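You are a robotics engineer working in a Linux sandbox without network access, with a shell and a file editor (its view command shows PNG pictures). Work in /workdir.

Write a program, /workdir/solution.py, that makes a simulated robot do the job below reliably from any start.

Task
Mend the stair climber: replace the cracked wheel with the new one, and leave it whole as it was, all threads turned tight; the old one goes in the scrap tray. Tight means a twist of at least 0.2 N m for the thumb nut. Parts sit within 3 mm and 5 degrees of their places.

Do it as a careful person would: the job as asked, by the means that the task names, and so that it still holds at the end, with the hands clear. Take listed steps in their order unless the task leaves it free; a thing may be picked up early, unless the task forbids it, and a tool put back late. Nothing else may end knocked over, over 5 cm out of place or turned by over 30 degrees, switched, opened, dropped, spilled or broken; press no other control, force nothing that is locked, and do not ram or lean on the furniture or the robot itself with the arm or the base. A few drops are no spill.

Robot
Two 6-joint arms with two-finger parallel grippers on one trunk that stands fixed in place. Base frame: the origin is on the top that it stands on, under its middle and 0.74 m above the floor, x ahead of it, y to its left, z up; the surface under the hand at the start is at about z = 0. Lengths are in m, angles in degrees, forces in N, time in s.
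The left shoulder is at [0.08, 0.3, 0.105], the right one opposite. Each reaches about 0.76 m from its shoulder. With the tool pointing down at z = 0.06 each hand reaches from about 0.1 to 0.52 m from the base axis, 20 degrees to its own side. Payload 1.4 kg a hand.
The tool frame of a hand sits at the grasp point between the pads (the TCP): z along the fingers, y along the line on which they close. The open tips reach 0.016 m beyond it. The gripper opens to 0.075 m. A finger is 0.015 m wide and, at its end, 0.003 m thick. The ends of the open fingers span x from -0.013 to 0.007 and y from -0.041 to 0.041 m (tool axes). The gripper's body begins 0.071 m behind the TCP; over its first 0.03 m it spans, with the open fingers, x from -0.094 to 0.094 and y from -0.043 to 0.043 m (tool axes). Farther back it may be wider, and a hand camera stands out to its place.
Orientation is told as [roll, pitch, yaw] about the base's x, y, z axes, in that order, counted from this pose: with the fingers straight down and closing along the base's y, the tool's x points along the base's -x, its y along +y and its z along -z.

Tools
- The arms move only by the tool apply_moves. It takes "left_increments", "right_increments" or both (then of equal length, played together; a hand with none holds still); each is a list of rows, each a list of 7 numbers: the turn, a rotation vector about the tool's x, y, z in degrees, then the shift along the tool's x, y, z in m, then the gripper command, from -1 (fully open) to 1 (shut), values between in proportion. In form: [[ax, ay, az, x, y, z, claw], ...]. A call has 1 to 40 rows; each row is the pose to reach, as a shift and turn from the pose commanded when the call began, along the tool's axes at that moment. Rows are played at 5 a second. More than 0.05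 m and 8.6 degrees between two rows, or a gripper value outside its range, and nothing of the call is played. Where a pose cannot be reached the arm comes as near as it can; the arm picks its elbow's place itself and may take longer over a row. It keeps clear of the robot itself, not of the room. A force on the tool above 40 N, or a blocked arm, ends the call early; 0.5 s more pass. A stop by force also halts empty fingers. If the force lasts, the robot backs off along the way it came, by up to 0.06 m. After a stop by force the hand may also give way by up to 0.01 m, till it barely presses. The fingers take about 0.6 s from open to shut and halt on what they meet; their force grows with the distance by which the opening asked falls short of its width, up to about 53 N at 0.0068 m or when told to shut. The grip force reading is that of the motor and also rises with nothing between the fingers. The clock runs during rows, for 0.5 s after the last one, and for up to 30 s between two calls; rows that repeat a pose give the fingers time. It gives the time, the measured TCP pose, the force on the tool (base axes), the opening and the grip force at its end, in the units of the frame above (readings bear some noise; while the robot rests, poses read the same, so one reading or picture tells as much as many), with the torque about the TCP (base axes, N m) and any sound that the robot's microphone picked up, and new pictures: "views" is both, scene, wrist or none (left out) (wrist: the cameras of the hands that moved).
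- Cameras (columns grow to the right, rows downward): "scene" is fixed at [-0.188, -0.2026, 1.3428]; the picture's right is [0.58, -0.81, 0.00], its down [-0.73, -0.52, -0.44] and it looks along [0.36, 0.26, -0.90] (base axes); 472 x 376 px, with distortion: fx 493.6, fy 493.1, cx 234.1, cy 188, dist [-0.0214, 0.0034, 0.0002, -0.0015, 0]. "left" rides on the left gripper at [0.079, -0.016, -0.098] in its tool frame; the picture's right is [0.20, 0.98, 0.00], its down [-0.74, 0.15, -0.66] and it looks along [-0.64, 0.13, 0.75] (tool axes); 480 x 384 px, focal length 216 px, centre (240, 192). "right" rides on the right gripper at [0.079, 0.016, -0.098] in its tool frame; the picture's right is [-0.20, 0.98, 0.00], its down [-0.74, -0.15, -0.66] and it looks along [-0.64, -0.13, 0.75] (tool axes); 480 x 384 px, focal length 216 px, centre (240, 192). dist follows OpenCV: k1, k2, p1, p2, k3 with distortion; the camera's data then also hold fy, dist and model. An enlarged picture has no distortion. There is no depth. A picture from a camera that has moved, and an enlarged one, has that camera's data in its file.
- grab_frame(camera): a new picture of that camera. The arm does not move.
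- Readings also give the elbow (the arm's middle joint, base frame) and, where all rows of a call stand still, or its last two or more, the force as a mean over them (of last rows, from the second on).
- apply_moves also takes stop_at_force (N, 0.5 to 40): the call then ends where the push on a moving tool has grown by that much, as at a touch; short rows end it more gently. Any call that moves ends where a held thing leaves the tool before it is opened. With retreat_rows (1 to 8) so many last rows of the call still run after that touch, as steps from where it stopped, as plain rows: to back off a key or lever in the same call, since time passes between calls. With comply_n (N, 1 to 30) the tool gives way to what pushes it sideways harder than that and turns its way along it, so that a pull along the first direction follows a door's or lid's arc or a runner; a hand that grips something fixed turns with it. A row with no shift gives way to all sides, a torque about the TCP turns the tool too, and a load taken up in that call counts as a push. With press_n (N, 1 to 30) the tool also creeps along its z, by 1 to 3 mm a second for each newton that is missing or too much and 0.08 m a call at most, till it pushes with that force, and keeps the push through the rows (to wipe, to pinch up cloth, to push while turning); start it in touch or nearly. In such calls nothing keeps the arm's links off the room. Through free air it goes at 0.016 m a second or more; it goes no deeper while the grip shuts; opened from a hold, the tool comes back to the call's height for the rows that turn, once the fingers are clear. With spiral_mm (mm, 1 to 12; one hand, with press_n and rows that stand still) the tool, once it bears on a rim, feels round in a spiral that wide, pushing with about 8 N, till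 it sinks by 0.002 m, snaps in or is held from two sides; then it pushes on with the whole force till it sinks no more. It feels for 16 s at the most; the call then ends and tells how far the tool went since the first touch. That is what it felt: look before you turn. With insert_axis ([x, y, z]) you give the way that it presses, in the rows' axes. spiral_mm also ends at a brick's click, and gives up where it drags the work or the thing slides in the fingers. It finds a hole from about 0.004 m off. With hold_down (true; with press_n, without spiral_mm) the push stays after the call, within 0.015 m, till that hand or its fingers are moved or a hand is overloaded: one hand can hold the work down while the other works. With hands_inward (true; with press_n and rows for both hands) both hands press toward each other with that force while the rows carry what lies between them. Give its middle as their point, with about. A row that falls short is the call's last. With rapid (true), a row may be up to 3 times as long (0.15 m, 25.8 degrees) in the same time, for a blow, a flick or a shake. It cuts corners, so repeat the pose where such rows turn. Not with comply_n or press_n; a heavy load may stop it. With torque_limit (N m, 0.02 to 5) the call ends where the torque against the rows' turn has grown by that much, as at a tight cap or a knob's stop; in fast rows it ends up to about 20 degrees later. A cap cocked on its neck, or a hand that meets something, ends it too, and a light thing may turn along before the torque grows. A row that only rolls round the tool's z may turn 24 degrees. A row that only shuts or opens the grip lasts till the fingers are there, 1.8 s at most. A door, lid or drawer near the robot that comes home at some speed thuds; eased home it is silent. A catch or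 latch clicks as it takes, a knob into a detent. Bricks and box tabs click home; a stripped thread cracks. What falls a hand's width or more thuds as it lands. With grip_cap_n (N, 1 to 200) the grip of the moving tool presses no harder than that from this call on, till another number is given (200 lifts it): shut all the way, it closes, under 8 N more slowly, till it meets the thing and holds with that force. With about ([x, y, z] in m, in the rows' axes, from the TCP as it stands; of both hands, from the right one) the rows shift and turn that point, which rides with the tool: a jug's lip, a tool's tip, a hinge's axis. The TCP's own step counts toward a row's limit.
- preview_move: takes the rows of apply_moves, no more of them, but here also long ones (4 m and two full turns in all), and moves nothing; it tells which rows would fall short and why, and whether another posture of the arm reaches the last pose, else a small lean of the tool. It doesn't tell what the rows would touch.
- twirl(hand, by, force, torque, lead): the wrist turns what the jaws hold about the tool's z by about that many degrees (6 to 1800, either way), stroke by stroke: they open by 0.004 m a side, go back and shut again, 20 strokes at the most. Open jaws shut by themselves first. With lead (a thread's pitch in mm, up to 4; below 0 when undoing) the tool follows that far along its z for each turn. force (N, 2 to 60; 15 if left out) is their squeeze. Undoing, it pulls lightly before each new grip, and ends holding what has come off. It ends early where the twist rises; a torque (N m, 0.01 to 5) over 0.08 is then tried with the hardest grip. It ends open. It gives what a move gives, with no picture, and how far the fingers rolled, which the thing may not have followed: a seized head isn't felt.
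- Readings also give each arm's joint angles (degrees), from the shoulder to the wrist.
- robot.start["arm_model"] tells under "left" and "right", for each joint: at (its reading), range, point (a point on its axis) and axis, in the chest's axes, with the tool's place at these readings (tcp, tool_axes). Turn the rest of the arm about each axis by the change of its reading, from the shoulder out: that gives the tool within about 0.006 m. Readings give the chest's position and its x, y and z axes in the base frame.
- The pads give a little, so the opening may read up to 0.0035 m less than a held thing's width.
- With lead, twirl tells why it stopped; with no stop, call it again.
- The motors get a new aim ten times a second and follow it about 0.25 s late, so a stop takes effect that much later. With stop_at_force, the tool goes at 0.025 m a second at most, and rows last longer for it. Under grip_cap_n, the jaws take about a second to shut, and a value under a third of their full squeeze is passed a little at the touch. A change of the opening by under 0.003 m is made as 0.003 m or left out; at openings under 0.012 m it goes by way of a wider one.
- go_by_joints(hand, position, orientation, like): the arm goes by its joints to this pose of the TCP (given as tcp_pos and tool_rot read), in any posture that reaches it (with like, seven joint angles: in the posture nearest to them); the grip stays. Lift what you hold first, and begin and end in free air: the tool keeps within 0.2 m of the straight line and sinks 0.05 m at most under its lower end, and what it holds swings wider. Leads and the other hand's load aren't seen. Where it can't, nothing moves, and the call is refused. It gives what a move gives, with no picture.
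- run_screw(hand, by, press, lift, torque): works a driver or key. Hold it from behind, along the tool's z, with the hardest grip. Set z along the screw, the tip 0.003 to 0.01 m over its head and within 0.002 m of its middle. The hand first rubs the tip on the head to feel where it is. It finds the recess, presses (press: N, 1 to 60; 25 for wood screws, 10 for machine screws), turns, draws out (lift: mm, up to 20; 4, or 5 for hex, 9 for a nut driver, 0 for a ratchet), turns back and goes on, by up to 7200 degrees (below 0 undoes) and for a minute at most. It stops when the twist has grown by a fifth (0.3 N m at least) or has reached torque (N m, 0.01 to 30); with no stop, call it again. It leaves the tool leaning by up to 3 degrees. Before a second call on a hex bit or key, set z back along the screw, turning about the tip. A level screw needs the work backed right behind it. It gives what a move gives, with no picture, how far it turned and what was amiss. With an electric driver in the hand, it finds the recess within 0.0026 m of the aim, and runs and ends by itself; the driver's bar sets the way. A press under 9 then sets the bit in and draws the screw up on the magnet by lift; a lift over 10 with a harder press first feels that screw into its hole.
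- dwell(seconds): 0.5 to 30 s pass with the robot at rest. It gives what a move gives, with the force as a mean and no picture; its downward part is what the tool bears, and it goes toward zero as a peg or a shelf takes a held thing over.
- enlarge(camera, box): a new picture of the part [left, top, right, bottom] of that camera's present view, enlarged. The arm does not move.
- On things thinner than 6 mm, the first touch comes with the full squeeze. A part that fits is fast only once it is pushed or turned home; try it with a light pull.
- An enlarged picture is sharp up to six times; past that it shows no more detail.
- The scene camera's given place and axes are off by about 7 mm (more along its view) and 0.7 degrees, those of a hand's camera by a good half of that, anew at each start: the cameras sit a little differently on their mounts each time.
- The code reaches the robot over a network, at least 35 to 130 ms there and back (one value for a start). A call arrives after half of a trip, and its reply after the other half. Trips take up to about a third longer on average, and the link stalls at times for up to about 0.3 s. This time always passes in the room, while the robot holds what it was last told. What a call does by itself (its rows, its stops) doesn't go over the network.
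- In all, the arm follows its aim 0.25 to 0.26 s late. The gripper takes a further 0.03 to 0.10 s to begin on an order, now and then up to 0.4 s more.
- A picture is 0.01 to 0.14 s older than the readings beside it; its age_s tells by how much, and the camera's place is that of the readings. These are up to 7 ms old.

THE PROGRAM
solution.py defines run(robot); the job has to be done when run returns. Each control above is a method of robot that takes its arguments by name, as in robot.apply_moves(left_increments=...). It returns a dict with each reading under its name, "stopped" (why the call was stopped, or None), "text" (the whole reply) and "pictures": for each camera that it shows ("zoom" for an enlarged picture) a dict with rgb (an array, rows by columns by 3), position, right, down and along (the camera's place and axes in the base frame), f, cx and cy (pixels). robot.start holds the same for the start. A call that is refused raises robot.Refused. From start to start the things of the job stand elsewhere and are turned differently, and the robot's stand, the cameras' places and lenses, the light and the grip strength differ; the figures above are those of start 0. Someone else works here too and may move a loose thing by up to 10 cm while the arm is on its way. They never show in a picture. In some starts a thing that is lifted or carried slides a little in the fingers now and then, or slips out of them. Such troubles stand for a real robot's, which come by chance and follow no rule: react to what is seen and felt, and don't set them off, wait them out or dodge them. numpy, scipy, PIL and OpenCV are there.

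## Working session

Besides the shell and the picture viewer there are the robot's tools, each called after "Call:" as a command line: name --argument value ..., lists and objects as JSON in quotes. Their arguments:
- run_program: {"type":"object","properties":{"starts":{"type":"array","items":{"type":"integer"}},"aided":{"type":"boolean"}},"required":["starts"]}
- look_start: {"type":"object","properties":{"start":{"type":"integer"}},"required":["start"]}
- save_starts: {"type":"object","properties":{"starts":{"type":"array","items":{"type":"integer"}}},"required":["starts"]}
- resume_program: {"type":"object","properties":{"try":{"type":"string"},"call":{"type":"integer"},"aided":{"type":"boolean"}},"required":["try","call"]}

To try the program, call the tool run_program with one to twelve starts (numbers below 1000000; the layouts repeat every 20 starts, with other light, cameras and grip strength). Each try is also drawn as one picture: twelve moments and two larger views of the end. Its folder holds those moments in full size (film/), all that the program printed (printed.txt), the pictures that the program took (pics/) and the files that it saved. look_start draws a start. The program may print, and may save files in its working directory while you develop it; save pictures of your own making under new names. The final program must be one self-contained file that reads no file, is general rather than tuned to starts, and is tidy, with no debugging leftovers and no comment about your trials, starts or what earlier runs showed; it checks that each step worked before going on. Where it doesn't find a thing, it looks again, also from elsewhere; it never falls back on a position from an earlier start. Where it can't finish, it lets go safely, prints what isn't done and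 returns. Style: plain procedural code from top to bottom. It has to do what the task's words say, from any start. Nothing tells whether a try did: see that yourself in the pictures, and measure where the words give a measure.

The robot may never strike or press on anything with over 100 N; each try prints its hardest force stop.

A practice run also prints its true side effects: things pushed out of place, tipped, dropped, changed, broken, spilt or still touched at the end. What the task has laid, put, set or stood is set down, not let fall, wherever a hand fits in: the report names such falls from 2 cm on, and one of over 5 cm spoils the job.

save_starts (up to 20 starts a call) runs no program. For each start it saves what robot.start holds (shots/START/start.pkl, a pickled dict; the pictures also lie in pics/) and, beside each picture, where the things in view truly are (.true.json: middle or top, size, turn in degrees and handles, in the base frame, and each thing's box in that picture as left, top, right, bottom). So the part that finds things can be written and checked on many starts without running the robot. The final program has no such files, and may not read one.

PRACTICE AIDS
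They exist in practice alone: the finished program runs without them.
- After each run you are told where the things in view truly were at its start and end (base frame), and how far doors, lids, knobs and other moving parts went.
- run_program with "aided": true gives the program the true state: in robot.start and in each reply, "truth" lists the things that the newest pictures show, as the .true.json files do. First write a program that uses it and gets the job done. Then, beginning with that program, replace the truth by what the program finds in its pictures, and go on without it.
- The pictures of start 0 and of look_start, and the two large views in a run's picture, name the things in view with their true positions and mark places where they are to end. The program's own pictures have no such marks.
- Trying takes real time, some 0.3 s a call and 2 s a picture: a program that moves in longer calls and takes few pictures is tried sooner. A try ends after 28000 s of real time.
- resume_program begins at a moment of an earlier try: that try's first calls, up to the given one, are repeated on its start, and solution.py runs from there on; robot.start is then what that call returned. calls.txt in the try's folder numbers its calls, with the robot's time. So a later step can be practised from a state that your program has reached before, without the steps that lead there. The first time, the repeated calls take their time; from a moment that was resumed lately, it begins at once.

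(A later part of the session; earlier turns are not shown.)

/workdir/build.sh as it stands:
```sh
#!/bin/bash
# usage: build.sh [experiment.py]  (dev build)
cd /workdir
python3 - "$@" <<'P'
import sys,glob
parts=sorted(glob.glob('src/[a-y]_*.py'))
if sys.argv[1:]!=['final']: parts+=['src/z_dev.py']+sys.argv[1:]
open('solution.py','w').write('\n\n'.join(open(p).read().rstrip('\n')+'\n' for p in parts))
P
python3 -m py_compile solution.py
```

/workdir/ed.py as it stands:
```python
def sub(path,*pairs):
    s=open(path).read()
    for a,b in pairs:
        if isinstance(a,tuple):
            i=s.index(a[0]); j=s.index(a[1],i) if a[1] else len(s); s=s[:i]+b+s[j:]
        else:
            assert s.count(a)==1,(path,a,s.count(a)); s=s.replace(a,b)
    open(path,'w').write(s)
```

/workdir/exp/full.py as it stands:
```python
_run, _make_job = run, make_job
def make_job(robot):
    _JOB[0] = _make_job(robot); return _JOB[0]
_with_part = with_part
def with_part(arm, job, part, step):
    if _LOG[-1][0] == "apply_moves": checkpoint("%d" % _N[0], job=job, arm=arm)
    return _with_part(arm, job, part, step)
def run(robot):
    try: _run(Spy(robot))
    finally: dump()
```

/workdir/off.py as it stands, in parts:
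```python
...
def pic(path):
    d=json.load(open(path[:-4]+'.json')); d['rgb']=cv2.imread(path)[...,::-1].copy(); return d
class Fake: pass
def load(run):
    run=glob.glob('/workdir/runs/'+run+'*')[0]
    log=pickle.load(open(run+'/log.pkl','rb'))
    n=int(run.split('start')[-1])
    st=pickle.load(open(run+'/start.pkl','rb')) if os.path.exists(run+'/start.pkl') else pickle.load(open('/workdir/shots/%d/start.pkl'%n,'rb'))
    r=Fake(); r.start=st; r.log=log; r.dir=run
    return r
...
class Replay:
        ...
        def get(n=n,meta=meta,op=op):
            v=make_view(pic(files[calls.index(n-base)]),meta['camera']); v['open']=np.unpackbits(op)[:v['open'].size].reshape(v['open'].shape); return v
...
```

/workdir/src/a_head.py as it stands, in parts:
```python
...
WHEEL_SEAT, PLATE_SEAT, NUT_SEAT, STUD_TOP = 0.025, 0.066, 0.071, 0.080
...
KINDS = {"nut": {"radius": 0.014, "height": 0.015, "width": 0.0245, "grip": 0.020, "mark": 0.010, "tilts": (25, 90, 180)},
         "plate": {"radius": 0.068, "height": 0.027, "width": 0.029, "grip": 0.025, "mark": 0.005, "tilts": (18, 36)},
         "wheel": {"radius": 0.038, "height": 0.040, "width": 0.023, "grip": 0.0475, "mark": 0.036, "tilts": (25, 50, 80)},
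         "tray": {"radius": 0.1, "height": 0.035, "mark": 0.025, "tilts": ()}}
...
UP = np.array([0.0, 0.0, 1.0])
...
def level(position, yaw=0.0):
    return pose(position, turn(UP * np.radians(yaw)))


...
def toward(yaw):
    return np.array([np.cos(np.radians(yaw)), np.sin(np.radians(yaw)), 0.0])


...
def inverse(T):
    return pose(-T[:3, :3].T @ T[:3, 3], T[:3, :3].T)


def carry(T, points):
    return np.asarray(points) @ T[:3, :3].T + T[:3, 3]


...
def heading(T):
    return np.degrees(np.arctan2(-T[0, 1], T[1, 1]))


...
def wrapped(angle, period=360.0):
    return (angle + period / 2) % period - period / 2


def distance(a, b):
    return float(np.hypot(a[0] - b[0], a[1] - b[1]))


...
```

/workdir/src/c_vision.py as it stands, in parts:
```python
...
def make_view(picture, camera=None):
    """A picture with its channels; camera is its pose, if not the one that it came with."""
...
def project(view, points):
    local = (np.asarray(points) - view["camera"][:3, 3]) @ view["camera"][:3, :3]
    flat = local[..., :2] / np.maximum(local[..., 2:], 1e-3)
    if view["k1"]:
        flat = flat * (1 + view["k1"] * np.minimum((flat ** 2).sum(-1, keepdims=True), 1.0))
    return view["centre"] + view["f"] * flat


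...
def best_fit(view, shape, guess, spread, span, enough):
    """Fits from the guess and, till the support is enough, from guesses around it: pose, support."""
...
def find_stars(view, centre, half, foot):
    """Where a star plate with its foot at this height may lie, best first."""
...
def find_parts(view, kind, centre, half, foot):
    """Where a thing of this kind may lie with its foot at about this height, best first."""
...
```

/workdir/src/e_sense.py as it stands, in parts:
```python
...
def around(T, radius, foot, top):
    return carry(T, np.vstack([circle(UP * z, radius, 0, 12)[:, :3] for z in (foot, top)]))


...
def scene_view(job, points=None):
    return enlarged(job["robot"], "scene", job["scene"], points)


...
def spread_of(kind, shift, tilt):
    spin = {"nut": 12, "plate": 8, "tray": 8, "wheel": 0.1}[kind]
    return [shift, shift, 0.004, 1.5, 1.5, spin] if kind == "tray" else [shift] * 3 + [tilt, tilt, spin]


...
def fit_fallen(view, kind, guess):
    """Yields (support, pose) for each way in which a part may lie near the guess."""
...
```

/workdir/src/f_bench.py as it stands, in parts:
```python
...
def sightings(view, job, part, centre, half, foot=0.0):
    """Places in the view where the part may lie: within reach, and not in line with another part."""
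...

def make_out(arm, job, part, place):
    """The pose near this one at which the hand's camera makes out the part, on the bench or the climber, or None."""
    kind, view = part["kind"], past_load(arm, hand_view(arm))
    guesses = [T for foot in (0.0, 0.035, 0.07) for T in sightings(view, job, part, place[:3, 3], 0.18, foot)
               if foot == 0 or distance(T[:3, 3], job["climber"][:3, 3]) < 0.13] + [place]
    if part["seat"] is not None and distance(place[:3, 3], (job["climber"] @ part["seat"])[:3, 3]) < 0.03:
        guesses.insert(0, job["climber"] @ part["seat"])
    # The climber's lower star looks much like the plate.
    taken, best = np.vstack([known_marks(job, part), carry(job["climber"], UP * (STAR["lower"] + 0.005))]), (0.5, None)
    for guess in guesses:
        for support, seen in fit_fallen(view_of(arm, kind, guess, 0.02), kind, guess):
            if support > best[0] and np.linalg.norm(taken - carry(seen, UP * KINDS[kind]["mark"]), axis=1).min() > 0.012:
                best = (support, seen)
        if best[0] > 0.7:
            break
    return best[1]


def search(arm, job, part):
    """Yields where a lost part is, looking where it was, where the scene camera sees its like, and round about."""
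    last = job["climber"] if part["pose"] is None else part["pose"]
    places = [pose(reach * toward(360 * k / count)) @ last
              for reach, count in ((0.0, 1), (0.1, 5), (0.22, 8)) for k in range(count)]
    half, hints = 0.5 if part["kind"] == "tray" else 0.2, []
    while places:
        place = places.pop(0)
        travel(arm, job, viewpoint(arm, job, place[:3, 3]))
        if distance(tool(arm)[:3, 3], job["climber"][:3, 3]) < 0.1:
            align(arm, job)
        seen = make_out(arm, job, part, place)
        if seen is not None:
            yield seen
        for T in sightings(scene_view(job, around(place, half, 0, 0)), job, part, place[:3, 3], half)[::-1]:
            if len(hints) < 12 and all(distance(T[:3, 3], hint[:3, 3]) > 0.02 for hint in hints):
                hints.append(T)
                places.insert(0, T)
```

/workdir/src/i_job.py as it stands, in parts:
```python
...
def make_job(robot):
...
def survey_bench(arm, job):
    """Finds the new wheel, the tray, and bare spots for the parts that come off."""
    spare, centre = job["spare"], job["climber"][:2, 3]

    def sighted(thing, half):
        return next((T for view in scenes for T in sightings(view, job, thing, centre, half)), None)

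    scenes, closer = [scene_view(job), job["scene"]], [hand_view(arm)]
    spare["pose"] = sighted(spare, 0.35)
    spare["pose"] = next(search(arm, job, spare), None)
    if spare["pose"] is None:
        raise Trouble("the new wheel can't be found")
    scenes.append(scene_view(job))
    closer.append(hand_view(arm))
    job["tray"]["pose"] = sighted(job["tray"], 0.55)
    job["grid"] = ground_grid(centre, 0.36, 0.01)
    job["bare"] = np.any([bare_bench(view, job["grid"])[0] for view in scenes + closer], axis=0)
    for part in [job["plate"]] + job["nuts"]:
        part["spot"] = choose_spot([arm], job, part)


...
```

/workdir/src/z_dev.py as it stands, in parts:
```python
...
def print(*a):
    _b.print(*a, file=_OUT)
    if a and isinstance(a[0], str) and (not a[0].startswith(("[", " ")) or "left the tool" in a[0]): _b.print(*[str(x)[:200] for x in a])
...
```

View /workdir/shots/14/pics/000_scene.png

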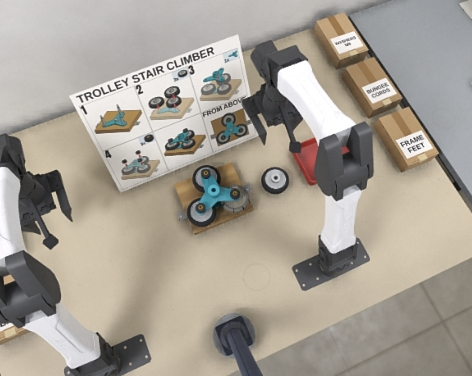

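```bash
cd /workdir && cat > t.py <<'E'
from off import *
for n in range(20):
    st=pickle.load(open('shots/%d/start.pkl'%n,'rb')); r=Fake(); r.start=st
    job=make_job(r)
    tr=json.load(open('shots/%d/pics/000_scene.true.json'%n))
    tr=tr if isinstance(tr,list) else tr.get('things',tr)
    pl=[t for t in tr if t['name']=='star plate'][0]
    sp=[t for t in tr if t['name']=='wheel' and 'centre' in t and t['centre'][2]<0.03]
    bd=[t for t in tr if 'board' in t['name'] or 'climber' in t['name']]
    lf=[t for t in tr if t['name']=='leaflet'][0]
    s=find_stars(job['scene'],(0.3,0),0.45,PLATE_SEAT)[0]
    d=np.array(lf['centre'][:2])-pl['centre'][:2]
    yaw=min([heading(s)+120*k for k in range(3)],key=lambda y:-toward(y)[:2]@d)
    job['climber']=level((*s[:2,3],0),yaw)
    out=[]
    for T in sightings(job['scene'],job,job['spare'],job['climber'][:2,3],0.35):
        seen,sup=best_fit(job['scene'],wheel_outline,T,spread_of('wheel',0.006,1.5),0.0,0.8)
        out.append('%s %.2f'%(np.round(carry(inverse(job['climber']),T[:3,3])[:2]*100).astype(int),sup))
    print(n,'true',[np.round(carry(inverse(job['climber']),np.array(t['centre']))[:2]*100).astype(int).tolist() for t in sp],out)
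E
python3 t.py
```

```text
0 true [[-18, -12]] ['[-18 -11] 0.97', '[-18 -11] 0.97', '[-2  0] 0.25']
1 true [[-9, -13]] ['[ -9 -15] 0.95', '[12 31] 0.18']
2 true [[-7, -15]] ['[ -8 -15] 0.94', '[ -8 -15] 0.92', '[-2  0] 0.16']
3 true [[-19, -12]] ['[-19 -11] 0.93', '[-19 -11] 0.94', '[-23 -11] 0.23', '[-23 -13] 0.14']
4 true [[-5, -16]] ['[ -6 -18] 0.96', '[-1 -1] 0.21', '[ 4 35] 0.12']
5 true [[-7, -15]] ['[ -7 -15] 0.85', '[ -7 -15] 0.89', '[-2  0] 0.13', '[ 3 -2] 0.25']
6 true [[-13, -15]] ['[ 6 -3] 0.26', '[0 0] 0.15', '[-13 -13] 0.23', '[8 2] 0.18']
7 true [[6, -16]] ['[  6 -16] 0.92', '[  6 -16] 0.92', '[-2  0] 0.14']
8 true [[9, -21]] ['[  7 -18] 0.92', '[ 5 -4] 0.21']
9 true [[7, -20]] ['[  6 -18] 0.96', '[-2  0] 0.22', '[  6 -18] 0.96', '[ 4 -2] 0.20']
10 true [[-5, -13]] ['[ -5 -16] 0.94', '[ -5 -16] 0.93', '[ 4 -2] 0.18', '[ 10 -27] 0.14']
11 true [[6, -16]] ['[  7 -16] 0.96', '[-2  0] 0.19', '[-25  35] 0.15', '[ 4 -3] 0.29']
12 true [[-7, -19]] ['[ -9 -18] 0.93', '[-27 -30] 0.18']
13 true [[9, -12]] ['[  9 -15] 0.95', '[  1 -49] 0.19']
14 true [[-1, -17]] ['[ -1 -17] 0.94', '[-2  0] 0.20', '[ 4 -3] 0.25', '[ -1 -17] 0.96']
15 true [[-21, -7]] ['[-21  -7] 0.94', '[-21  -7] 0.95', '[ 3 -2] 0.19', '[-2  0] 0.20']
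16 true [[4, -18]] ['[  4 -17] 0.88', '[ 6 -5] 0.23', '[10  1] 0.19', '[  5 -13] 0.24']
17 true [[-13, -10]] ['[-14 -11] 0.95', '[-14 -11] 0.95', '[18 17] 0.32', '[-16 -14] 0.13']
18 true [[-17, -7]] ['[-19  -7] 0.96', '[-19  -7] 0.96', '[ 4 -2] 0.22', '[-2  0] 0.16']
19 true [[-3, -18]] ['[ -3 -18] 0.90', '[ 6 -5] 0.24', '[10  1] 0.22', '[ -1 -16] 0.24']
```

```bash
cd /workdir && cat > t.py <<'E'
from off import *
import sys
rows=[]
for run in sorted(glob.glob('runs/027_start*')):
    log=pickle.load(open(run+'/log.pkl','rb'))
    files=[f for f in sorted(glob.glob(run+'/pics/*.png'),key=lambda f:int(os.path.basename(f).split('_')[0])) if 'zoom' in os.path.basename(f)]
    calls=[(k,rep) for name,k,rep in log if name=='enlarge']
    if len(files)!=len(calls): print('skip',run); continue
    c=0
    for f,(k,rep) in zip(files,calls):
        if k['camera']!='scene' or k['box'][2]-k['box'][0]>400: continue
        c+=1
        if c>3: break
        v=make_view(pic(f)); tr=rep.get('truth') or []
        ray=v['camera'][:3,2]+v['camera'][:3,:2]@((np.array(v['open'].shape[::-1])/2-v['centre'])/v['f']); ctr=v['camera'][:3,3]-ray*v['camera'][2,3]/ray[2]
        for kind,name in (('nut','thumb nut'),('wheel','wheel'),('plate','star plate')):
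            P=[t for t in tr if t['name'].endswith(name) and 'centre' in t]
            for T in find_parts(v,kind,ctr,0.2,0.0)[:6]:
                px=project(v,carry(T,UP*KINDS[kind]['mark']))
                hit=[t for t in P if t.get('box') and t['box'][0]<px[0]<t['box'][2] and t['box'][1]<px[1]<t['box'][3]] 
                near=[t for t in P if distance(t['centre'],T[:3,3])<0.025 and t['centre'][2]<0.035]
                s=max(q for q,_ in fit_fallen(v,kind,T))
                rows.append((kind,bool(near),round(s,2),near[0]['tilt'] if near else None))
for kind in ('nut','wheel','plate'):
    print(kind,'true',sorted((r[2],r[3]) for r in rows if r[0]==kind and r[1]))
    print(kind,'false',np.percentile([r[2] for r in rows if r[0]==kind and not r[1]] or [0],[10,50,75,90,100]))
E
time python3 t.py
```

```text
nut true [(0.55, 90), (0.87, 0), (0.88, 0), (0.92, 0), (1.0, 0), (1.0, 0), (1.0, 0), (1.0, 0), (1.0, 0)]
nut false [0.29 0.38 0.47 0.58 0.62]
wheel true [(0.75, 180), (0.83, 0), (0.85, 0), (0.88, 180), (0.9, 0), (0.91, 0), (0.92, 0), (0.94, 0), (0.95, 0)]
wheel false [0.17 0.26 0.59 0.69 0.73]
plate true []
plate false [0.49 0.6  0.73 0.79 0.83]
real	1m4.300s
user	1m4.220s
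sys	0m0.244s
```

```bash
cd /workdir && cat > t.py <<'E'
from ed import sub
sub('src/f_bench.py',
('''def make_out(arm, job, part, place):''','''def rated_sightings(view, job, part, centre, half):
    """The sightings, each with how well the part's outline fits there: (support, place)."""
    return [(max(support for support, _ in fit_fallen(view, part["kind"], T)), T) for T in sightings(view, job, part, centre, half)]


def make_out(arm, job, part, place):'''),
('''        for T in sightings(scene_view(job, around(place, half, 0, 0)), job, part, place[:3, 3], half)[::-1]:
            if len(hints) < 12 and all(distance(T[:3, 3], hint[:3, 3]) > 0.02 for hint in hints):
                hints.append(T)
                places.insert(0, T)
''','''        for support, T in rated_sightings(scene_view(job, around(place, half, 0, 0)), job, part, place[:3, 3], half):
            likely = support > 0.7 or part["kind"] == "tray"
            if len(hints) < 8 + 8 * likely and all(distance(T[:3, 3], hint[:3, 3]) > 0.02 for hint in hints):
                hints.append(T)
                places.insert(0 if likely else len(places), T)
'''))
sub('src/i_job.py',
('''    def sighted(thing, half):
        return next((T for view in scenes for T in sightings(view, job, thing, centre, half)), None)
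''','''    def sighted(thing, half, least):
        rated = [entry for view in scenes for entry in rated_sightings(view, job, thing, centre, half)]
        return max(rated + [(least, None)], key=lambda entry: entry[0])[1]
'''),
('sighted(spare, 0.35)','sighted(spare, 0.35, 0.5)'),('sighted(job["tray"], 0.55)','sighted(job["tray"], 0.55, 0.0)'))
E
python3 t.py; cat > t.py <<'E'
from off import *
for n in range(20):
    st=pickle.load(open('shots/%d/start.pkl'%n,'rb')); r=Fake(); r.start=st
    job=make_job(r)
    tr=json.load(open('shots/%d/pics/000_scene.true.json'%n))
    tr=tr if isinstance(tr,list) else tr.get('things',tr)
    pl=[t for t in tr if t['name']=='star plate'][0]
    ty=[t for t in tr if t['name']=='scrap tray']
    lf=[t for t in tr if t['name']=='leaflet'][0]
    s=find_stars(job['scene'],(0.3,0),0.45,PLATE_SEAT)[0]
    d=np.array(lf['centre'][:2])-pl['centre'][:2]
    yaw=min([heading(s)+120*k for k in range(3)],key=lambda y:-toward(y)[:2]@d)
    job['climber']=level((*s[:2,3],0),yaw)
    off=s[:2,3]-pl['centre'][:2]
    out=[]
    for q,T in rated_sightings(job['scene'],job,job['tray'],job['climber'][:2,3],0.55):
        f=max(fit_fallen(job['scene'],'tray',T),key=lambda e:e[0])[1]
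        out.append('%.2f %s y%.0f fit %s y%.0f'%(q,np.round((T[:2,3]-off-ty[0]['centre'][:2])*1000),wrapped(heading(T)-ty[0]['yaw'],180),np.round((f[:2,3]-off-ty[0]['centre'][:2])*1000),wrapped(heading(f)-ty[0]['yaw'],180)) if ty else q)
    print(n,out, ['%.2f'%q for q,T in rated_sightings(job['scene'],job,job['spare'],job['climber'][:2,3],0.35)])
E
python3 t.py
```

```text
Traceback (most recent call last):
  File "/workdir/t.py", line 18, in <module>
    out.append('%.2f %s y%.0f fit %s y%.0f'%(q,np.round((T[:2,3]-off-ty[0]['centre'][:2])*1000),wrapped(heading(T)-ty[0]['yaw'],180),np.round((f[:2,3]-off-ty[0]['centre'][:2])*1000),wrapped(heading(f)-ty[0]['yaw'],180)) if ty else q)
                                                                     ~~~~~^^^^^^^^^^
KeyError: 'centre'
```

```bash
cd /workdir && sed -i "s/ty=\[t for t in tr if t\['name'\]=='scrap tray'\]/ty=[t for t in tr if t['name']=='scrap tray' and 'centre' in t]/" t.py && python3 t.py
```

```text
0 ['0.75 [15. -0.] y0 fit [14. -1.] y0', '0.34 [15. -0.] y-90 fit [ 44. -21.] y-88'] ['0.97', '0.97', '0.41']
1 ['0.78 [12. -5.] y0 fit [ 13. -10.] y0', '0.45 [12. -5.] y-90 fit [ 38. -23.] y-88'] ['0.94', '0.32']
2 ['0.21 [15. 49.] y-90 fit [37. 71.] y-89', '0.23 [15. 49.] y-0 fit [15. 91.] y-1'] ['0.96', '0.96', '0.39']
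3 ['0.53 [14.  5.] y0 fit [20.  6.] y1', '0.44 [14.  5.] y-90 fit [ -8. -13.] y90'] ['0.95', '0.95', '0.52', '0.22']
4 ['0.50 [9. 1.] y0 fit [ 9. -7.] y-0', '0.45 [9. 1.] y-90 fit [-8. 11.] y90'] ['0.97', '0.32', '0.39']
5 ['0.28 [ 13. -56.] y-90 fit [ -9. -16.] y89', '0.15 [ 13. -56.] y-0 fit [ 10. -49.] y-3'] ['0.94', '0.94', '0.33', '0.38']
6 ['0.49 [16. 10.] y0 fit [13. -1.] y0', '0.42 [16. 10.] y-90 fit [-3. 15.] y-90'] ['0.33', '0.29', '0.25', '0.33']
7 ['0.33 [ 15. -32.] y-90 fit [ 41. -16.] y90', '0.36 [ 15. -32.] y-0 fit [21.  3.] y0'] ['0.93', '0.94', '0.33']
8 ['0.75 [12.  6.] y0 fit [13. -1.] y2', '0.46 [12.  6.] y-90 fit [ -9. -13.] y90'] ['0.97', '0.31']
9 [] ['0.96', '0.36', '0.96', '0.43']
10 ['0.24 [  1. -79.] y70 fit [ -17. -122.] y68', '0.12 [  1. -79.] y-20 fit [ 21. -56.] y-14'] ['0.93', '0.93', '0.66', '0.34']
11 ['0.19 [  8. -73.] y69 fit [  3. -32.] y68', '0.12 [  8. -73.] y-21 fit [ 13. -58.] y-23'] ['0.95', '0.44', '0.14', '0.38']
12 ['0.71 [14.  6.] y0 fit [19. -2.] y2', '0.45 [14.  6.] y-90 fit [38. 14.] y-88'] ['0.95', '0.27']
13 ['0.47 [12.  7.] y0 fit [19.  7.] y3', '0.46 [12.  7.] y-90 fit [-10.   1.] y90'] ['0.95', '0.43']
14 ['0.10 [27. 63.] y60 fit [28. 96.] y59', '0.11 [27. 63.] y-30 fit [10. 34.] y-34'] ['0.94', '0.37', '0.38', '0.94']
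15 ['0.36 [ 14. -47.] y-90 fit [ -7. -18.] y89', '0.14 [ 14. -47.] y-0 fit [ 12. -47.] y-2'] ['0.94', '0.93', '0.43', '0.36']
16 ['0.55 [12.  8.] y0 fit [13. -3.] y-1', '0.45 [12.  8.] y-90 fit [-4. 14.] y90'] ['0.93', '0.31', '0.30', '0.30']
17 ['0.51 [ 14. -17.] y-90 fit [ -7. -16.] y90', '0.34 [ 14. -17.] y-0 fit [ 18. -42.] y-5'] ['0.98', '0.98', '0.38', '0.26']
18 ['0.33 [ 15. -33.] y87 fit [ -7. -16.] y90', '0.39 [ 15. -33.] y-3 fit [13.  3.] y-1'] ['0.97', '0.96', '0.45', '0.33']
19 ['0.66 [12.  1.] y0 fit [15. -6.] y0', '0.46 [12.  1.] y-90 fit [-3.  9.] y90'] ['0.89', '0.30', '0.31', '0.26']
```

```bash
cd /workdir && ./build.sh exp/full.py
```

```text
(no output)
```

Call:
run_program --starts '[173,154,144,166,162,170,165,178]' --aided true

```text
start 173: the program ran to its end; ended at 689 s after 359 calls; force stops 0; side effects: none; picture: runs/033_start173/film.png
truly, at the start (base frame, m): wheel middle [0.396, -0.007, 0.02], turned -1.0 degrees; wheel middle [0.268, 0.07, 0.045], turned -45.0 degrees; wheel middle [0.178, 0.046, 0.045], turned -45.0 degrees; star plate middle [0.239, 0.041, 0.08], turned -45.0 degrees; thumb nut middle [0.268, 0.07, 0.078], turned -45.0 degrees; thumb nut middle [0.178, 0.046, 0.078], turned -45.0 degrees; thumb nut middle [0.244, -0.02, 0.078], turned -45.0 degrees; cracked wheel middle [0.244, -0.02, 0.045], turned -45.0 degrees; scrap tray top [0.463, -0.209, 0.004], turned -45.0 degrees; scrap tray middle [0.463, -0.209, 0.018], turned -45.0 degrees; stock carton middle [0.594, -0.403, 0.025], turned -46.0 degrees; stock carton middle [0.728, -0.269, 0.025], turned -44.0 degrees; leaflet middle [0.481, 0.177, 0.133], turned -50.0 degrees
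truly, at the end (base frame, m): wheel middle [0.244, -0.02, 0.045], turned 162.0 degrees; wheel middle [0.268, 0.07, 0.045], turned -45.0 degrees; wheel middle [0.178, 0.046, 0.045], turned -45.0 degrees; star plate middle [0.239, 0.042, 0.08], turned -45.0 degrees; thumb nut middle [0.268, 0.07, 0.078], turned 65.0 degrees; thumb nut middle [0.23, -0.1, 0.008], turned -46.0 degrees; thumb nut middle [0.291, -0.099, 0.008], turned -28.0 degrees; cracked wheel middle [0.202, -0.176, 0.02], turned -149.0 degrees; scrap tray top [0.463, -0.209, 0.004], turned -45.0 degrees; scrap tray middle [0.463, -0.209, 0.018], turned -45.0 degrees; stock carton middle [0.594, -0.403, 0.025], turned -46.0 degrees; stock carton middle [0.728, -0.269, 0.025], turned -44.0 degrees; leaflet middle [0.481, 0.177, 0.133], turned -50.0 degrees
Stopped: the nut can't be found within reach
Not done: the cracked wheel isn't in the tray; not all nuts are tight

start 154: the program ran to its end; ended at 894 s after 474 calls; force stops 0; side effects: none; picture: runs/033_start154/film.png
truly, at the start (base frame, m): wheel middle [0.32, -0.262, 0.02], turned -116.0 degrees; wheel middle [0.389, -0.09, 0.045], turned -90.0 degrees; wheel middle [0.308, -0.043, 0.045], turned -90.0 degrees; star plate middle [0.348, -0.09, 0.08], turned -90.0 degrees; thumb nut middle [0.389, -0.09, 0.078], turned -90.0 degrees; thumb nut middle [0.308, -0.043, 0.078], turned -90.0 degrees; thumb nut middle [0.308, -0.137, 0.078], turned -90.0 degrees; cracked wheel middle [0.308, -0.137, 0.045], turned -90.0 degrees; scrap tray top [0.33, -0.425, 0.004], turned -90.0 degrees; scrap tray middle [0.33, -0.425, 0.018], turned -90.0 degrees; stock carton middle [0.475, 0.475, 0.025], turned -91.0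 degrees; stock carton middle [0.285, 0.475, 0.025], turned -89.0 degrees; leaflet middle [0.561, -0.071, 0.133], turned -89.0 degrees; stock carton middle [0.665, 0.475, 0.025], turned -89.0 degrees; stock carton middle [0.475, -0.655, 0.025], turned -89.0 degrees; stock carton middle [0.285, -0.655, 0.025], turned -91.0 degrees
truly, at the end (base frame, m): wheel middle [0.308, -0.137, 0.045], turned -93.0 degrees; wheel middle [0.389, -0.09, 0.045], turned -90.0 degrees; wheel middle [0.308, -0.043, 0.045], turned -90.0 degrees; star plate middle [0.348, -0.09, 0.079], turned -90.0 degrees; thumb nut middle [0.389, -0.09, 0.078], turned 1.0 degrees; thumb nut middle [0.308, -0.043, 0.078], turned 28.0 degrees; thumb nut middle [0.308, -0.137, 0.078], turned 30.0 degrees; cracked wheel middle [0.33, -0.424, 0.024], turned -146.0 degrees; scrap tray top [0.33, -0.425, 0.004], turned -90.0 degrees; scrap tray middle [0.33, -0.425, 0.018], turned -90.0 degrees; stock carton middle [0.475, 0.475, 0.025], turned -91.0 degrees; stock carton middle [0.285, 0.475, 0.025], turned -89.0 degrees; leaflet middle [0.561, -0.071, 0.133], turned -89.0 degrees; stock carton middle [0.665, 0.475, 0.025], turned -89.0 degrees; stock carton middle [0.475, -0.655, 0.025], turned -89.0 degrees; stock carton middle [0.285, -0.655, 0.025], turned -91.0 degrees
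The stair climber is mended.

start 144: the program ran to its end; ended at 948 s after 482 calls; force stops 0; side effects: none; picture: runs/033_start144/film.png
truly, at the start (base frame, m): wheel middle [0.275, -0.266, 0.02], turned 58.0 degrees; wheel middle [0.389, -0.09, 0.045], turned -90.0 degrees; wheel middle [0.308, -0.043, 0.045], turned -90.0 degrees; star plate middle [0.348, -0.09, 0.08], turned -90.0 degrees; thumb nut middle [0.389, -0.09, 0.078], turned -90.0 degrees; thumb nut middle [0.308, -0.043, 0.078], turned -90.0 degrees; thumb nut middle [0.308, -0.137, 0.078], turned -90.0 degrees; cracked wheel middle [0.308, -0.137, 0.045], turned -90.0 degrees; scrap tray top [0.33, -0.425, 0.004], turned -90.0 degrees; scrap tray middle [0.33, -0.425, 0.018], turned -90.0 degrees; stock carton middle [0.475, 0.475, 0.025], turned -91.0 degrees; stock carton middle [0.285, 0.475, 0.025], turned -89.0 degrees; leaflet middle [0.59, -0.049, 0.133], turned -76.0 degrees; stock carton middle [0.665, 0.475, 0.025], turned -89.0 degrees; stock carton middle [0.475, -0.655, 0.025], turned -89.0 degrees; stock carton middle [0.285, -0.655, 0.025], turned -91.0 degrees
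truly, at the end (base frame, m): wheel middle [0.308, -0.137, 0.045], turned 85.0 degrees; wheel middle [0.389, -0.09, 0.045], turned -90.0 degrees; wheel middle [0.308, -0.043, 0.045], turned -90.0 degrees; star plate middle [0.348, -0.09, 0.079], turned -90.0 degrees; thumb nut middle [0.389, -0.09, 0.078], turned -103.0 degrees; thumb nut middle [0.308, -0.043, 0.078], turned 17.0 degrees; thumb nut middle [0.308, -0.137, 0.078], turned 30.0 degrees; cracked wheel middle [0.33, -0.422, 0.024], turned -150.0 degrees; scrap tray top [0.33, -0.425, 0.004], turned -90.0 degrees; scrap tray middle [0.33, -0.425, 0.018], turned -90.0 degrees; stock carton middle [0.475, 0.475, 0.025], turned -91.0 degrees; stock carton middle [0.285, 0.475, 0.025], turned -89.0 degrees; leaflet middle [0.59, -0.049, 0.133], turned -76.0 degrees; stock carton middle [0.665, 0.475, 0.025], turned -89.0 degrees; stock carton middle [0.475, -0.655, 0.025], turned -89.0 degrees; stock carton middle [0.285, -0.655, 0.025], turned -91.0 degrees
The stair climber is mended.

start 166: the program ran to its end; ended at 987 s after 508 calls; force stops 0; side effects: none; picture: runs/033_start166/film.png
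truly, at the start (base frame, m): wheel middle [0.181, -0.243, 0.02], turned 170.0 degrees; wheel middle [0.389, -0.09, 0.045], turned -90.0 degrees; wheel middle [0.308, -0.043, 0.045], turned -90.0 degrees; star plate middle [0.348, -0.09, 0.08], turned -90.0 degrees; thumb nut middle [0.389, -0.09, 0.078], turned -90.0 degrees; thumb nut middle [0.308, -0.043, 0.078], turned -90.0 degrees; thumb nut middle [0.308, -0.137, 0.078], turned -90.0 degrees; cracked wheel middle [0.308, -0.137, 0.045], turned -90.0 degrees; scrap tray top [0.33, -0.425, 0.004], turned -90.0 degrees; scrap tray middle [0.33, -0.425, 0.018], turned -90.0 degrees; stock carton middle [0.475, 0.475, 0.025], turned -91.0 degrees; stock carton middle [0.285, 0.475, 0.025], turned -89.0 degrees; leaflet middle [0.585, 0.048, 0.133], turned -78.0 degrees; stock carton middle [0.665, 0.475, 0.025], turned -89.0 degrees; stock carton middle [0.475, -0.655, 0.025], turned -89.0 degrees; stock carton middle [0.285, -0.655, 0.025], turned -91.0 degrees
truly, at the end (base frame, m): wheel middle [0.308, -0.137, 0.045], turned -152.0 degrees; wheel middle [0.389, -0.09, 0.045], turned -90.0 degrees; wheel middle [0.308, -0.043, 0.045], turned -90.0 degrees; star plate middle [0.348, -0.09, 0.079], turned -90.0 degrees; thumb nut middle [0.389, -0.09, 0.078], turned -19.0 degrees; thumb nut middle [0.308, -0.043, 0.078], turned 8.0 degrees; thumb nut middle [0.308, -0.137, 0.078], turned 25.0 degrees; cracked wheel middle [0.329, -0.421, 0.024], turned -148.0 degrees; scrap tray top [0.33, -0.425, 0.004], turned -90.0 degrees; scrap tray middle [0.33, -0.425, 0.018], turned -90.0 degrees; stock carton middle [0.475, 0.475, 0.025], turned -91.0 degrees; stock carton middle [0.285, 0.475, 0.025], turned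 -89.0 degrees; leaflet middle [0.585, 0.048, 0.133], turned -78.0 degrees; stock carton middle [0.665, 0.475, 0.025], turned -89.0 degrees; stock carton middle [0.475, -0.655, 0.025], turned -89.0 degrees; stock carton middle [0.285, -0.655, 0.025], turned -91.0 degrees
The stair climber is mended.

start 162: the program ran to its end; ended at 982 s after 507 calls; force stops 0; side effects: none; picture: runs/033_start162/film.png
truly, at the start (base frame, m): wheel middle [0.256, -0.244, 0.02], turned -130.0 degrees; wheel middle [0.389, -0.09, 0.045], turned -90.0 degrees; wheel middle [0.308, -0.043, 0.045], turned -90.0 degrees; star plate middle [0.348, -0.09, 0.08], turned -90.0 degrees; thumb nut middle [0.389, -0.09, 0.078], turned -90.0 degrees; thumb nut middle [0.308, -0.043, 0.078], turned -90.0 degrees; thumb nut middle [0.308, -0.137, 0.078], turned -90.0 degrees; cracked wheel middle [0.308, -0.137, 0.045], turned -90.0 degrees; scrap tray top [0.33, -0.425, 0.004], turned -90.0 degrees; scrap tray middle [0.33, -0.425, 0.018], turned -90.0 degrees; stock carton middle [0.475, 0.475, 0.025], turned -91.0 degrees; stock carton middle [0.285, 0.475, 0.025], turned -89.0 degrees; leaflet middle [0.611, -0.163, 0.133], turned -94.0 degrees; stock carton middle [0.665, 0.475, 0.025], turned -89.0 degrees; stock carton middle [0.475, -0.655, 0.025], turned -89.0 degrees; stock carton middle [0.285, -0.655, 0.025], turned -91.0 degrees
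truly, at the end (base frame, m): wheel middle [0.308, -0.137, 0.045], turned -111.0 degrees; wheel middle [0.389, -0.09, 0.045], turned -90.0 degrees; wheel middle [0.308, -0.043, 0.045], turned -90.0 degrees; star plate middle [0.348, -0.09, 0.079], turned -90.0 degrees; thumb nut middle [0.389, -0.09, 0.078], turned -82.0 degrees; thumb nut middle [0.308, -0.043, 0.078], turned 22.0 degrees; thumb nut middle [0.308, -0.137, 0.078], turned 25.0 degrees; cracked wheel middle [0.329, -0.425, 0.024], turned -147.0 degrees; scrap tray top [0.33, -0.425, 0.004], turned -90.0 degrees; scrap tray middle [0.33, -0.425, 0.018], turned -90.0 degrees; stock carton middle [0.475, 0.475, 0.025], turned -91.0 degrees; stock carton middle [0.285, 0.475, 0.025], turned -89.0 degrees; leaflet middle [0.611, -0.163, 0.133], turned -94.0 degrees; stock carton middle [0.665, 0.475, 0.025], turned -89.0 degrees; stock carton middle [0.475, -0.655, 0.025], turned -89.0 degrees; stock carton middle [0.285, -0.655, 0.025], turned -91.0 degrees
The stair climber is mended.

start 170: the program ran to its end; ended at 1029 s after 551 calls; force stops 0; side effects: none; picture: runs/033_start170/film.png
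truly, at the start (base frame, m): wheel middle [0.285, -0.25, 0.02], turned -53.0 degrees; wheel middle [0.389, -0.09, 0.045], turned -90.0 degrees; wheel middle [0.308, -0.043, 0.045], turned -90.0 degrees; star plate middle [0.348, -0.09, 0.08], turned -90.0 degrees; thumb nut middle [0.389, -0.09, 0.078], turned -90.0 degrees; thumb nut middle [0.308, -0.043, 0.078], turned -90.0 degrees; thumb nut middle [0.308, -0.137, 0.078], turned -90.0 degrees; cracked wheel middle [0.308, -0.137, 0.045], turned -90.0 degrees; scrap tray top [0.33, -0.425, 0.004], turned -90.0 degrees; scrap tray middle [0.33, -0.425, 0.018], turned -90.0 degrees; stock carton middle [0.475, 0.475, 0.025], turned -91.0 degrees; stock carton middle [0.285, 0.475, 0.025], turned -89.0 degrees; leaflet middle [0.595, 0.033, 0.133], turned -103.0 degrees; stock carton middle [0.665, 0.475, 0.025], turned -89.0 degrees; stock carton middle [0.475, -0.655, 0.025], turned -89.0 degrees; stock carton middle [0.285, -0.655, 0.025], turned -91.0 degrees
truly, at the end (base frame, m): wheel middle [0.308, -0.137, 0.045], turned -34.0 degrees; wheel middle [0.389, -0.09, 0.045], turned -90.0 degrees; wheel middle [0.308, -0.043, 0.045], turned -90.0 degrees; star plate middle [0.348, -0.09, 0.079], turned -91.0 degrees; thumb nut middle [0.389, -0.09, 0.078], turned 5.0 degrees; thumb nut middle [0.308, -0.043, 0.078], turned 22.0 degrees; thumb nut middle [0.308, -0.137, 0.078], turned -154.0 degrees; cracked wheel middle [0.327, -0.426, 0.024], turned -147.0 degrees; scrap tray top [0.33, -0.425, 0.004], turned -90.0 degrees; scrap tray middle [0.33, -0.425, 0.018], turned -90.0 degrees; stock carton middle [0.475, 0.475, 0.025], turned -91.0 degrees; stock carton middle [0.285, 0.475, 0.025], turned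 -89.0 degrees; leaflet middle [0.595, 0.033, 0.133], turned -103.0 degrees; stock carton middle [0.665, 0.475, 0.025], turned -89.0 degrees; stock carton middle [0.475, -0.655, 0.025], turned -89.0 degrees; stock carton middle [0.285, -0.655, 0.025], turned -91.0 degrees
The stair climber is mended.

start 165: the program ran to its end; ended at 908 s after 478 calls; force stops 0; side effects: none; picture: runs/033_start165/film.png
truly, at the start (base frame, m): wheel middle [0.266, -0.243, 0.02], turned -114.0 degrees; wheel middle [0.389, -0.09, 0.045], turned -90.0 degrees; wheel middle [0.308, -0.043, 0.045], turned -90.0 degrees; star plate middle [0.348, -0.09, 0.08], turned -90.0 degrees; thumb nut middle [0.389, -0.09, 0.078], turned -90.0 degrees; thumb nut middle [0.308, -0.043, 0.078], turned -90.0 degrees; thumb nut middle [0.308, -0.137, 0.078], turned -90.0 degrees; cracked wheel middle [0.308, -0.137, 0.045], turned -90.0 degrees; scrap tray top [0.33, -0.425, 0.004], turned -90.0 degrees; scrap tray middle [0.33, -0.425, 0.018], turned -90.0 degrees; stock carton middle [0.475, 0.475, 0.025], turned -91.0 degrees; stock carton middle [0.285, 0.475, 0.025], turned -89.0 degrees; stock carton middle [0.665, 0.475, 0.025], turned -89.0 degrees; leaflet middle [0.587, 0.004, 0.133], turned -83.0 degrees; stock carton middle [0.475, -0.655, 0.025], turned -89.0 degrees; stock carton middle [0.285, -0.655, 0.025], turned -91.0 degrees
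truly, at the end (base frame, m): wheel middle [0.308, -0.137, 0.045], turned -96.0 degrees; wheel middle [0.389, -0.09, 0.045], turned -90.0 degrees; wheel middle [0.308, -0.043, 0.045], turned -90.0 degrees; star plate middle [0.348, -0.09, 0.079], turned -90.0 degrees; thumb nut middle [0.389, -0.09, 0.078], turned -8.0 degrees; thumb nut middle [0.308, -0.043, 0.078], turned 19.0 degrees; thumb nut middle [0.308, -0.137, 0.078], turned 26.0 degrees; cracked wheel middle [0.328, -0.425, 0.024], turned -146.0 degrees; scrap tray top [0.33, -0.425, 0.004], turned -90.0 degrees; scrap tray middle [0.33, -0.425, 0.018], turned -90.0 degrees; stock carton middle [0.475, 0.475, 0.025], turned -91.0 degrees; stock carton middle [0.285, 0.475, 0.025], turned -89.0 degrees; stock carton middle [0.665, 0.475, 0.025], turned -89.0 degrees; leaflet middle [0.587, 0.004, 0.133], turned -83.0 degrees; stock carton middle [0.475, -0.655, 0.025], turned -89.0 degrees; stock carton middle [0.285, -0.655, 0.025], turned -91.0 degrees
The stair climber is mended.

start 178: the program ran to its end; ended at 1068 s after 548 calls; force stops 0; side effects: none; picture: runs/033_start178/film.png
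truly, at the start (base frame, m): wheel middle [0.146, -0.208, 0.02], turned -96.0 degrees; wheel middle [0.389, -0.14, 0.045], turned -90.0 degrees; wheel middle [0.308, -0.093, 0.045], turned -90.0 degrees; star plate middle [0.348, -0.14, 0.08], turned -90.0 degrees; thumb nut middle [0.389, -0.14, 0.078], turned -90.0 degrees; thumb nut middle [0.308, -0.093, 0.078], turned -90.0 degrees; thumb nut middle [0.308, -0.187, 0.078], turned -90.0 degrees; cracked wheel middle [0.308, -0.187, 0.045], turned -90.0 degrees; scrap tray top [0.33, -0.475, 0.004], turned -90.0 degrees; stock carton middle [0.475, 0.425, 0.025], turned -91.0 degrees; stock carton middle [0.285, 0.425, 0.025], turned -89.0 degrees; scrap tray middle [0.33, -0.475, 0.018], turned -90.0 degrees; stock carton middle [0.665, 0.425, 0.025], turned -89.0 degrees; leaflet middle [0.644, 0.002, 0.133], turned -88.0 degrees; stock carton middle [0.475, -0.705, 0.025], turned -89.0 degrees; stock carton middle [0.285, -0.705, 0.025], turned -91.0 degrees
truly, at the end (base frame, m): wheel middle [0.308, -0.187, 0.045], turned -87.0 degrees; wheel middle [0.389, -0.14, 0.045], turned -90.0 degrees; wheel middle [0.308, -0.093, 0.045], turned -90.0 degrees; star plate middle [0.349, -0.14, 0.079], turned -90.0 degrees; thumb nut middle [0.389, -0.14, 0.078], turned 18.0 degrees; thumb nut middle [0.308, -0.093, 0.078], turned 29.0 degrees; thumb nut middle [0.308, -0.187, 0.078], turned 30.0 degrees; cracked wheel middle [0.329, -0.474, 0.024], turned -146.0 degrees; scrap tray top [0.33, -0.475, 0.004], turned -90.0 degrees; stock carton middle [0.475, 0.425, 0.025], turned -91.0 degrees; stock carton middle [0.285, 0.425, 0.025], turned -89.0 degrees; scrap tray middle [0.33, -0.475, 0.018], turned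 -90.0 degrees; stock carton middle [0.665, 0.425, 0.025], turned -89.0 degrees; leaflet middle [0.644, 0.002, 0.133], turned -88.0 degrees; stock carton middle [0.475, -0.705, 0.025], turned -89.0 degrees; stock carton middle [0.285, -0.705, 0.025], turned -91.0 degrees
The stair climber is mended.
```

```bash
cd /workdir && grep -n ">> \|CHECK" runs/033_start173/log.txt | cut -c1-100 | tail -22; tail -60 runs/033_start173/log.txt | cut -c1-260
```

```text
260:[183 t545] >> scrap 
261:[183 t545] >> park 
265:[185 t558] >> set_down 
276:[192 t576] CHECKPOINT 192 call 192
277:[192 t576] >> take new wheel
282:[194 t581] >> search new wheel
298:[207 t621] >> put_on 
299:[207 t621] >> line_up 
324:[228 t718] CHECKPOINT 228 call 228
325:[228 t718] >> take plate
339:[239 t747] >> put_on 
341:[240 t748] >> line_up 
367:[262 t830] CHECKPOINT 262 call 262
368:[262 t830] >> take nut
382:[273 t858] >> start_thread 
383:[273 t858] >> line_up 
404:[292 t941] >> tighten nut
469:[337 t1146] CHECKPOINT 337 call 337
470:[337 t1146] >> take nut
471:[337 t1146] >> search nut
506:[356 t1187] >> stand_down 
507:[357 t1188] >> retire 
[323 t1072]       fit 0.92 [ 0.22 -0.02 -0.07] [0.   0.01 0.  ]
[323 t1072]   nut_height nut 0.37 | tcp [282.66  68.9   91.91] yaw 70.0 lean 0.2 w 42.8 F [2.0, -1.5, 1.0] Mz -0.03 
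[325 t1103]   swing   | tcp [283.27  69.07  92.13] yaw -161.4 lean 0.4 w 24.1 F [0.9, -4.3, 2.4] Mz 0.06 TRUE [('thumb nut', (0.268, 0.07, 0.079), -179.0, 0)]
[326 t1110]   swing   | tcp [281.87  70.03  92.62] yaw 70.1 lean 0.2 w 42.2 F [3.8, -1.7, 0.9] Mz -0.06 TRUE [('thumb nut', (0.268, 0.07, 0.079), -178.0, 0)]
[327 t1111]       fit 0.79 [-0.2  -0.21  0.04] [-0.05  0.11  0.04]
[327 t1111]   align  True off [ 0.31  0.36 -1.02 -2.13  1.55  0.39] | tcp [281.91  70.13  92.68] yaw 70.0 lean 0.1 w 42.2 F [3.8, -1.7, 0.9] Mz -0.06 
[328 t1112]       fit 0.96 [ 0.19 -0.02 -0.22] [ 0.    0.01 -0.  ]
[328 t1112]   nut_height nut -0.22 | tcp [281.91  70.13  92.68] yaw 70.0 lean 0.1 w 42.2 F [3.8, -1.7, 0.9] Mz -0.06 
   [329 apply_moves] left joints allow a turn about the tool's z of: [130.0, -110.0] | stopped in row 20 (left hand): the torque grew by the amount asked; the commanded pose is now the measured one
[329 t1125]   swing  stopped in row 20 (left hand): the torque grew by the amount asked; the commanded pose is now the measured one | tcp [283.12  68.21  92.52] yaw -36.2 lean 0.3 w 24.5 F [0.5, 0.2, -0.2] Mz -0.1 TRUE [('thumb nut', (0.268, 0.07, 0.078), 75.0
[330 t1129]   swing   | tcp [281.73  67.61  92.83] yaw -40.0 lean 0.3 w 24.5 F [-3.1, 2.7, -0.4] Mz 0.42 TRUE [('thumb nut', (0.268, 0.07, 0.078), 72.0, 0)]
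[331 t1133]   swing   | tcp [281.97  67.41  92.83] yaw -43.6 lean 0.3 w 24.5 F [2.5, 1.7, 0.6] Mz 0.5 TRUE [('thumb nut', (0.268, 0.07, 0.078), 68.0, 0)]
[332 t1137]   swing   | tcp [282.02  67.12  92.82] yaw -46.7 lean 0.4 w 24.5 F [3.3, -0.3, 1.5] Mz 0.54 TRUE [('thumb nut', (0.268, 0.07, 0.078), 65.0, 0)]
[332 t1137]   wring  True | tcp [282.02  67.12  92.82] yaw -46.7 lean 0.4 w 24.5 F [3.3, -0.3, 1.5] Mz 0.54 
[335 t1143]       fit 0.81 [ 0.57 -0.43 -0.36] [ 0.3  -0.48  0.25]
[335 t1143]   align  True off [-0.03  0.42 -1.04 -2.05  1.   -0.19] | tcp [282.59  67.78  92.53] yaw -46.3 lean 0.7 w 42.5 F [1.3, -1.2, 0.5] Mz -0.03 
[336 t1144]       fit 0.83 [-0.01 -0.06  0.45] [0. 0. 0.]
[336 t1144]   nut_height nut 0.45 | tcp [282.59  67.78  92.53] yaw -46.3 lean 0.7 w 42.5 F [1.3, -1.2, 0.5] Mz -0.03 
[337 t1146]   tighten nut True | tcp [281.5   68.69 116.42] yaw -45.6 lean 0.8 w 42.5 F [-2.3, 2.3, -1.9] Mz -0.06 
[337 t1146] CHECKPOINT 337 call 337
[337 t1146] >> take nut
[337 t1146] >> search nut
[338 t1151]   travel   | tcp [241.84 -74.31 150.53] yaw -63.0 lean 9.7 w 42.5 F [-3.0, 4.8, -3.9] Mz 0.06 
[340 t1154]       fallen [ 244.35 -101.9     0.  ] best 0.89 [ 244.61 -100.67    2.2 ] lean 0 all 0:0.89 1:0.87 1:0.87 1:0.86 1:0.86 0:0.85 level 0.89
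[340 t1154]   make_out nut [ 244.61 -100.71    9.7 ] lean 0 
[341 t1156]       fit 0.03 [ 1.84  8.38 -8.72] [-0.7   0.23 -0.07]
[341 t1156]   see cracked wheel False | tcp [241.84 -74.31 150.53] yaw -63.0 lean 9.7 w 42.5 F [-3.0, 4.8, -3.9] Mz 0.06 
[342 t1158]       fit 0.96 [ 2.65 -0.15  1.55] [-0.04 -0.27  0.3 ]
[342 t1158]   see nut True | tcp [241.84 -74.31 150.53] yaw -63.0 lean 9.7 w 42.5 F [-3.0, 4.8, -3.9] Mz 0.06 
[343 t1160]       fallen [242.75 -98.9    0.  ] best 0.86 [242.51 -99.34   0.11] lean 0 all 0:0.86 3:0.85 3:0.84 180:0.84 180:0.84 180:0.84 level 0.86
[343 t1160]       fallen [202.5   81.65   0.  ] best 0.40 [200.82  77.19  12.17] lean 88 all 88:0.40 76:0.40 88:0.38 31:0.35 31:0.30 180:0.29 level 0.27
[343 t1161]       fallen [291.05  24.15   0.  ] best 0.40 [306.5   10.74  10.25] lean 93 all 93:0.40 180:0.33 180:0.33 180:0.33 180:0.33 180:0.33 level 0.29
[343 t1162]       fallen [273.8  94.3   0. ] best 0.45 [259.2   99.23   7.6 ] lean 89 all 89:0.45 90:0.45 92:0.42 90:0.30 30:0.26 92:0.25 level 0.19
[344 t1165]   travel   | tcp [240.82 -67.93 145.36] yaw -63.2 lean 8.2 w 42.5 F [1.6, -5.5, 2.8] Mz 0.04 
[345 t1166]       fit 0.78 [0.3  0.62 0.45] [-0.57  0.07  0.32]
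[345 t1166]   align  True off [ 0.34  1.48 -2.44 -1.22  1.32 -0.18] | tcp [239.81 -69.98 143.9 ] yaw -63.5 lean 7.7 w 42.5 F [1.6, -5.5, 2.8] Mz 0.04 
[347 t1169]       fallen [ 244.45 -100.65    0.  ] best 0.92 [ 244.43 -100.62    0.79] lean 0 all 0:0.92 0:0.90 1:0.88 1:0.86 1:0.85 1:0.85 level 0.90
[347 t1169]   make_out nut [ 244.49 -100.63    8.29] lean 0 
[348 t1170]       fit 0.06 [-3.69  6.63 -4.5 ] [-0.96 -0.87  0.  ]
[348 t1170]   see cracked wheel False | tcp [239.81 -69.98 143.9 ] yaw -63.5 lean 7.7 w 42.5 F [1.6, -5.5, 2.8] Mz 0.04 
[349 t1172]       fit 0.97 [-0.26 -0.13 -1.42] [ 0.14  0.32 -0.27]
[349 t1172]   see nut True | tcp [239.81 -69.98 143.9 ] yaw -63.5 lean 7.7 w 42.5 F [1.6, -5.5, 2.8] Mz 0.04 
[350 t1174]       fallen [242.85 -98.8    0.  ] best 0.77 [242.1  -99.56   2.46] lean 0 all 0:0.77 3:0.75 3:0.75 179:0.74 179:0.74 179:0.74 level 0.77
[350 t1174]       fallen [271.6  96.7   0. ] best 0.42 [272.75  90.65   5.17] lean 90 all 90:0.42 88:0.38 94:0.25 31:0.24 90:0.23 86:0.23 level 0.18
[350 t1175]       fallen [198.    81.75   0.  ] best 0.47 [199.76  77.08  12.46] lean 88 all 88:0.47 92:0.38 87:0.30 30:0.29 31:0.28 0:0.27 level 0.27
[350 t1176]       fallen [290.    21.95   0.  ] best 0.32 [296.1   20.87  21.1 ] lean 180 all 180:0.32 180:0.32 180:0.32 180:0.32 180:0.32 180:0.32 level 0.29
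[351 t1181]   travel   | tcp [298.73 -37.73 141.76] yaw -54.6 lean 7.7 w 42.5 F [-0.2, 1.2, -1.1] Mz 0.04 
[352 t1181]       fit 0.80 [-0.05  0.63 -0.43] [ 0.11 -0.01  0.11]
[352 t1181]   align  True off [ 0.36  1.54 -2.67 -1.14  1.23 -0.26] | tcp [298.68 -38.19 142.31] yaw -54.7 lean 7.8 w 42.5 F [-0.2, 1.2, -1.1] Mz 0.04 
[354 t1184]       fallen [ 244.3  -100.75    0.  ] best 0.91 [ 244.56 -100.22    0.34] lean 1 all 1:0.91 1:0.90 1:0.88 0:0.88 1:0.87 1:0.87 level 0.88
[354 t1184]   make_out nut [ 244.51 -100.33    7.84] lean 1 
[355 t1186]       fit 0.07 [-1.15 10.17 -8.9 ] [-0.03  0.08 -0.07]
[355 t1186]   see cracked wheel False | tcp [298.68 -38.19 142.31] yaw -54.7 lean 7.8 w 42.5 F [-0.2, 1.2, -1.1] Mz 0.04 
[356 t1187]       fit 0.95 [-0.39  0.48 -0.25] [ 0.54 -0.08  0.26]
[356 t1187]   see nut True | tcp [298.68 -38.19 142.31] yaw -54.7 lean 7.8 w 42.5 F [-0.2, 1.2, -1.1] Mz 0.04 
Stopped: the nut can't be found within reach
[356 t1187] >> stand_down 
[357 t1188] >> retire 
[359 t1196]   travel   | tcp [247.   469.21 157.99] yaw 0.6 lean 2.9 w 47.6 F [0.8, 1.0, 1.6] Mz 0.0 
Not done: the cracked wheel isn't in the tray; not all nuts are tight
```

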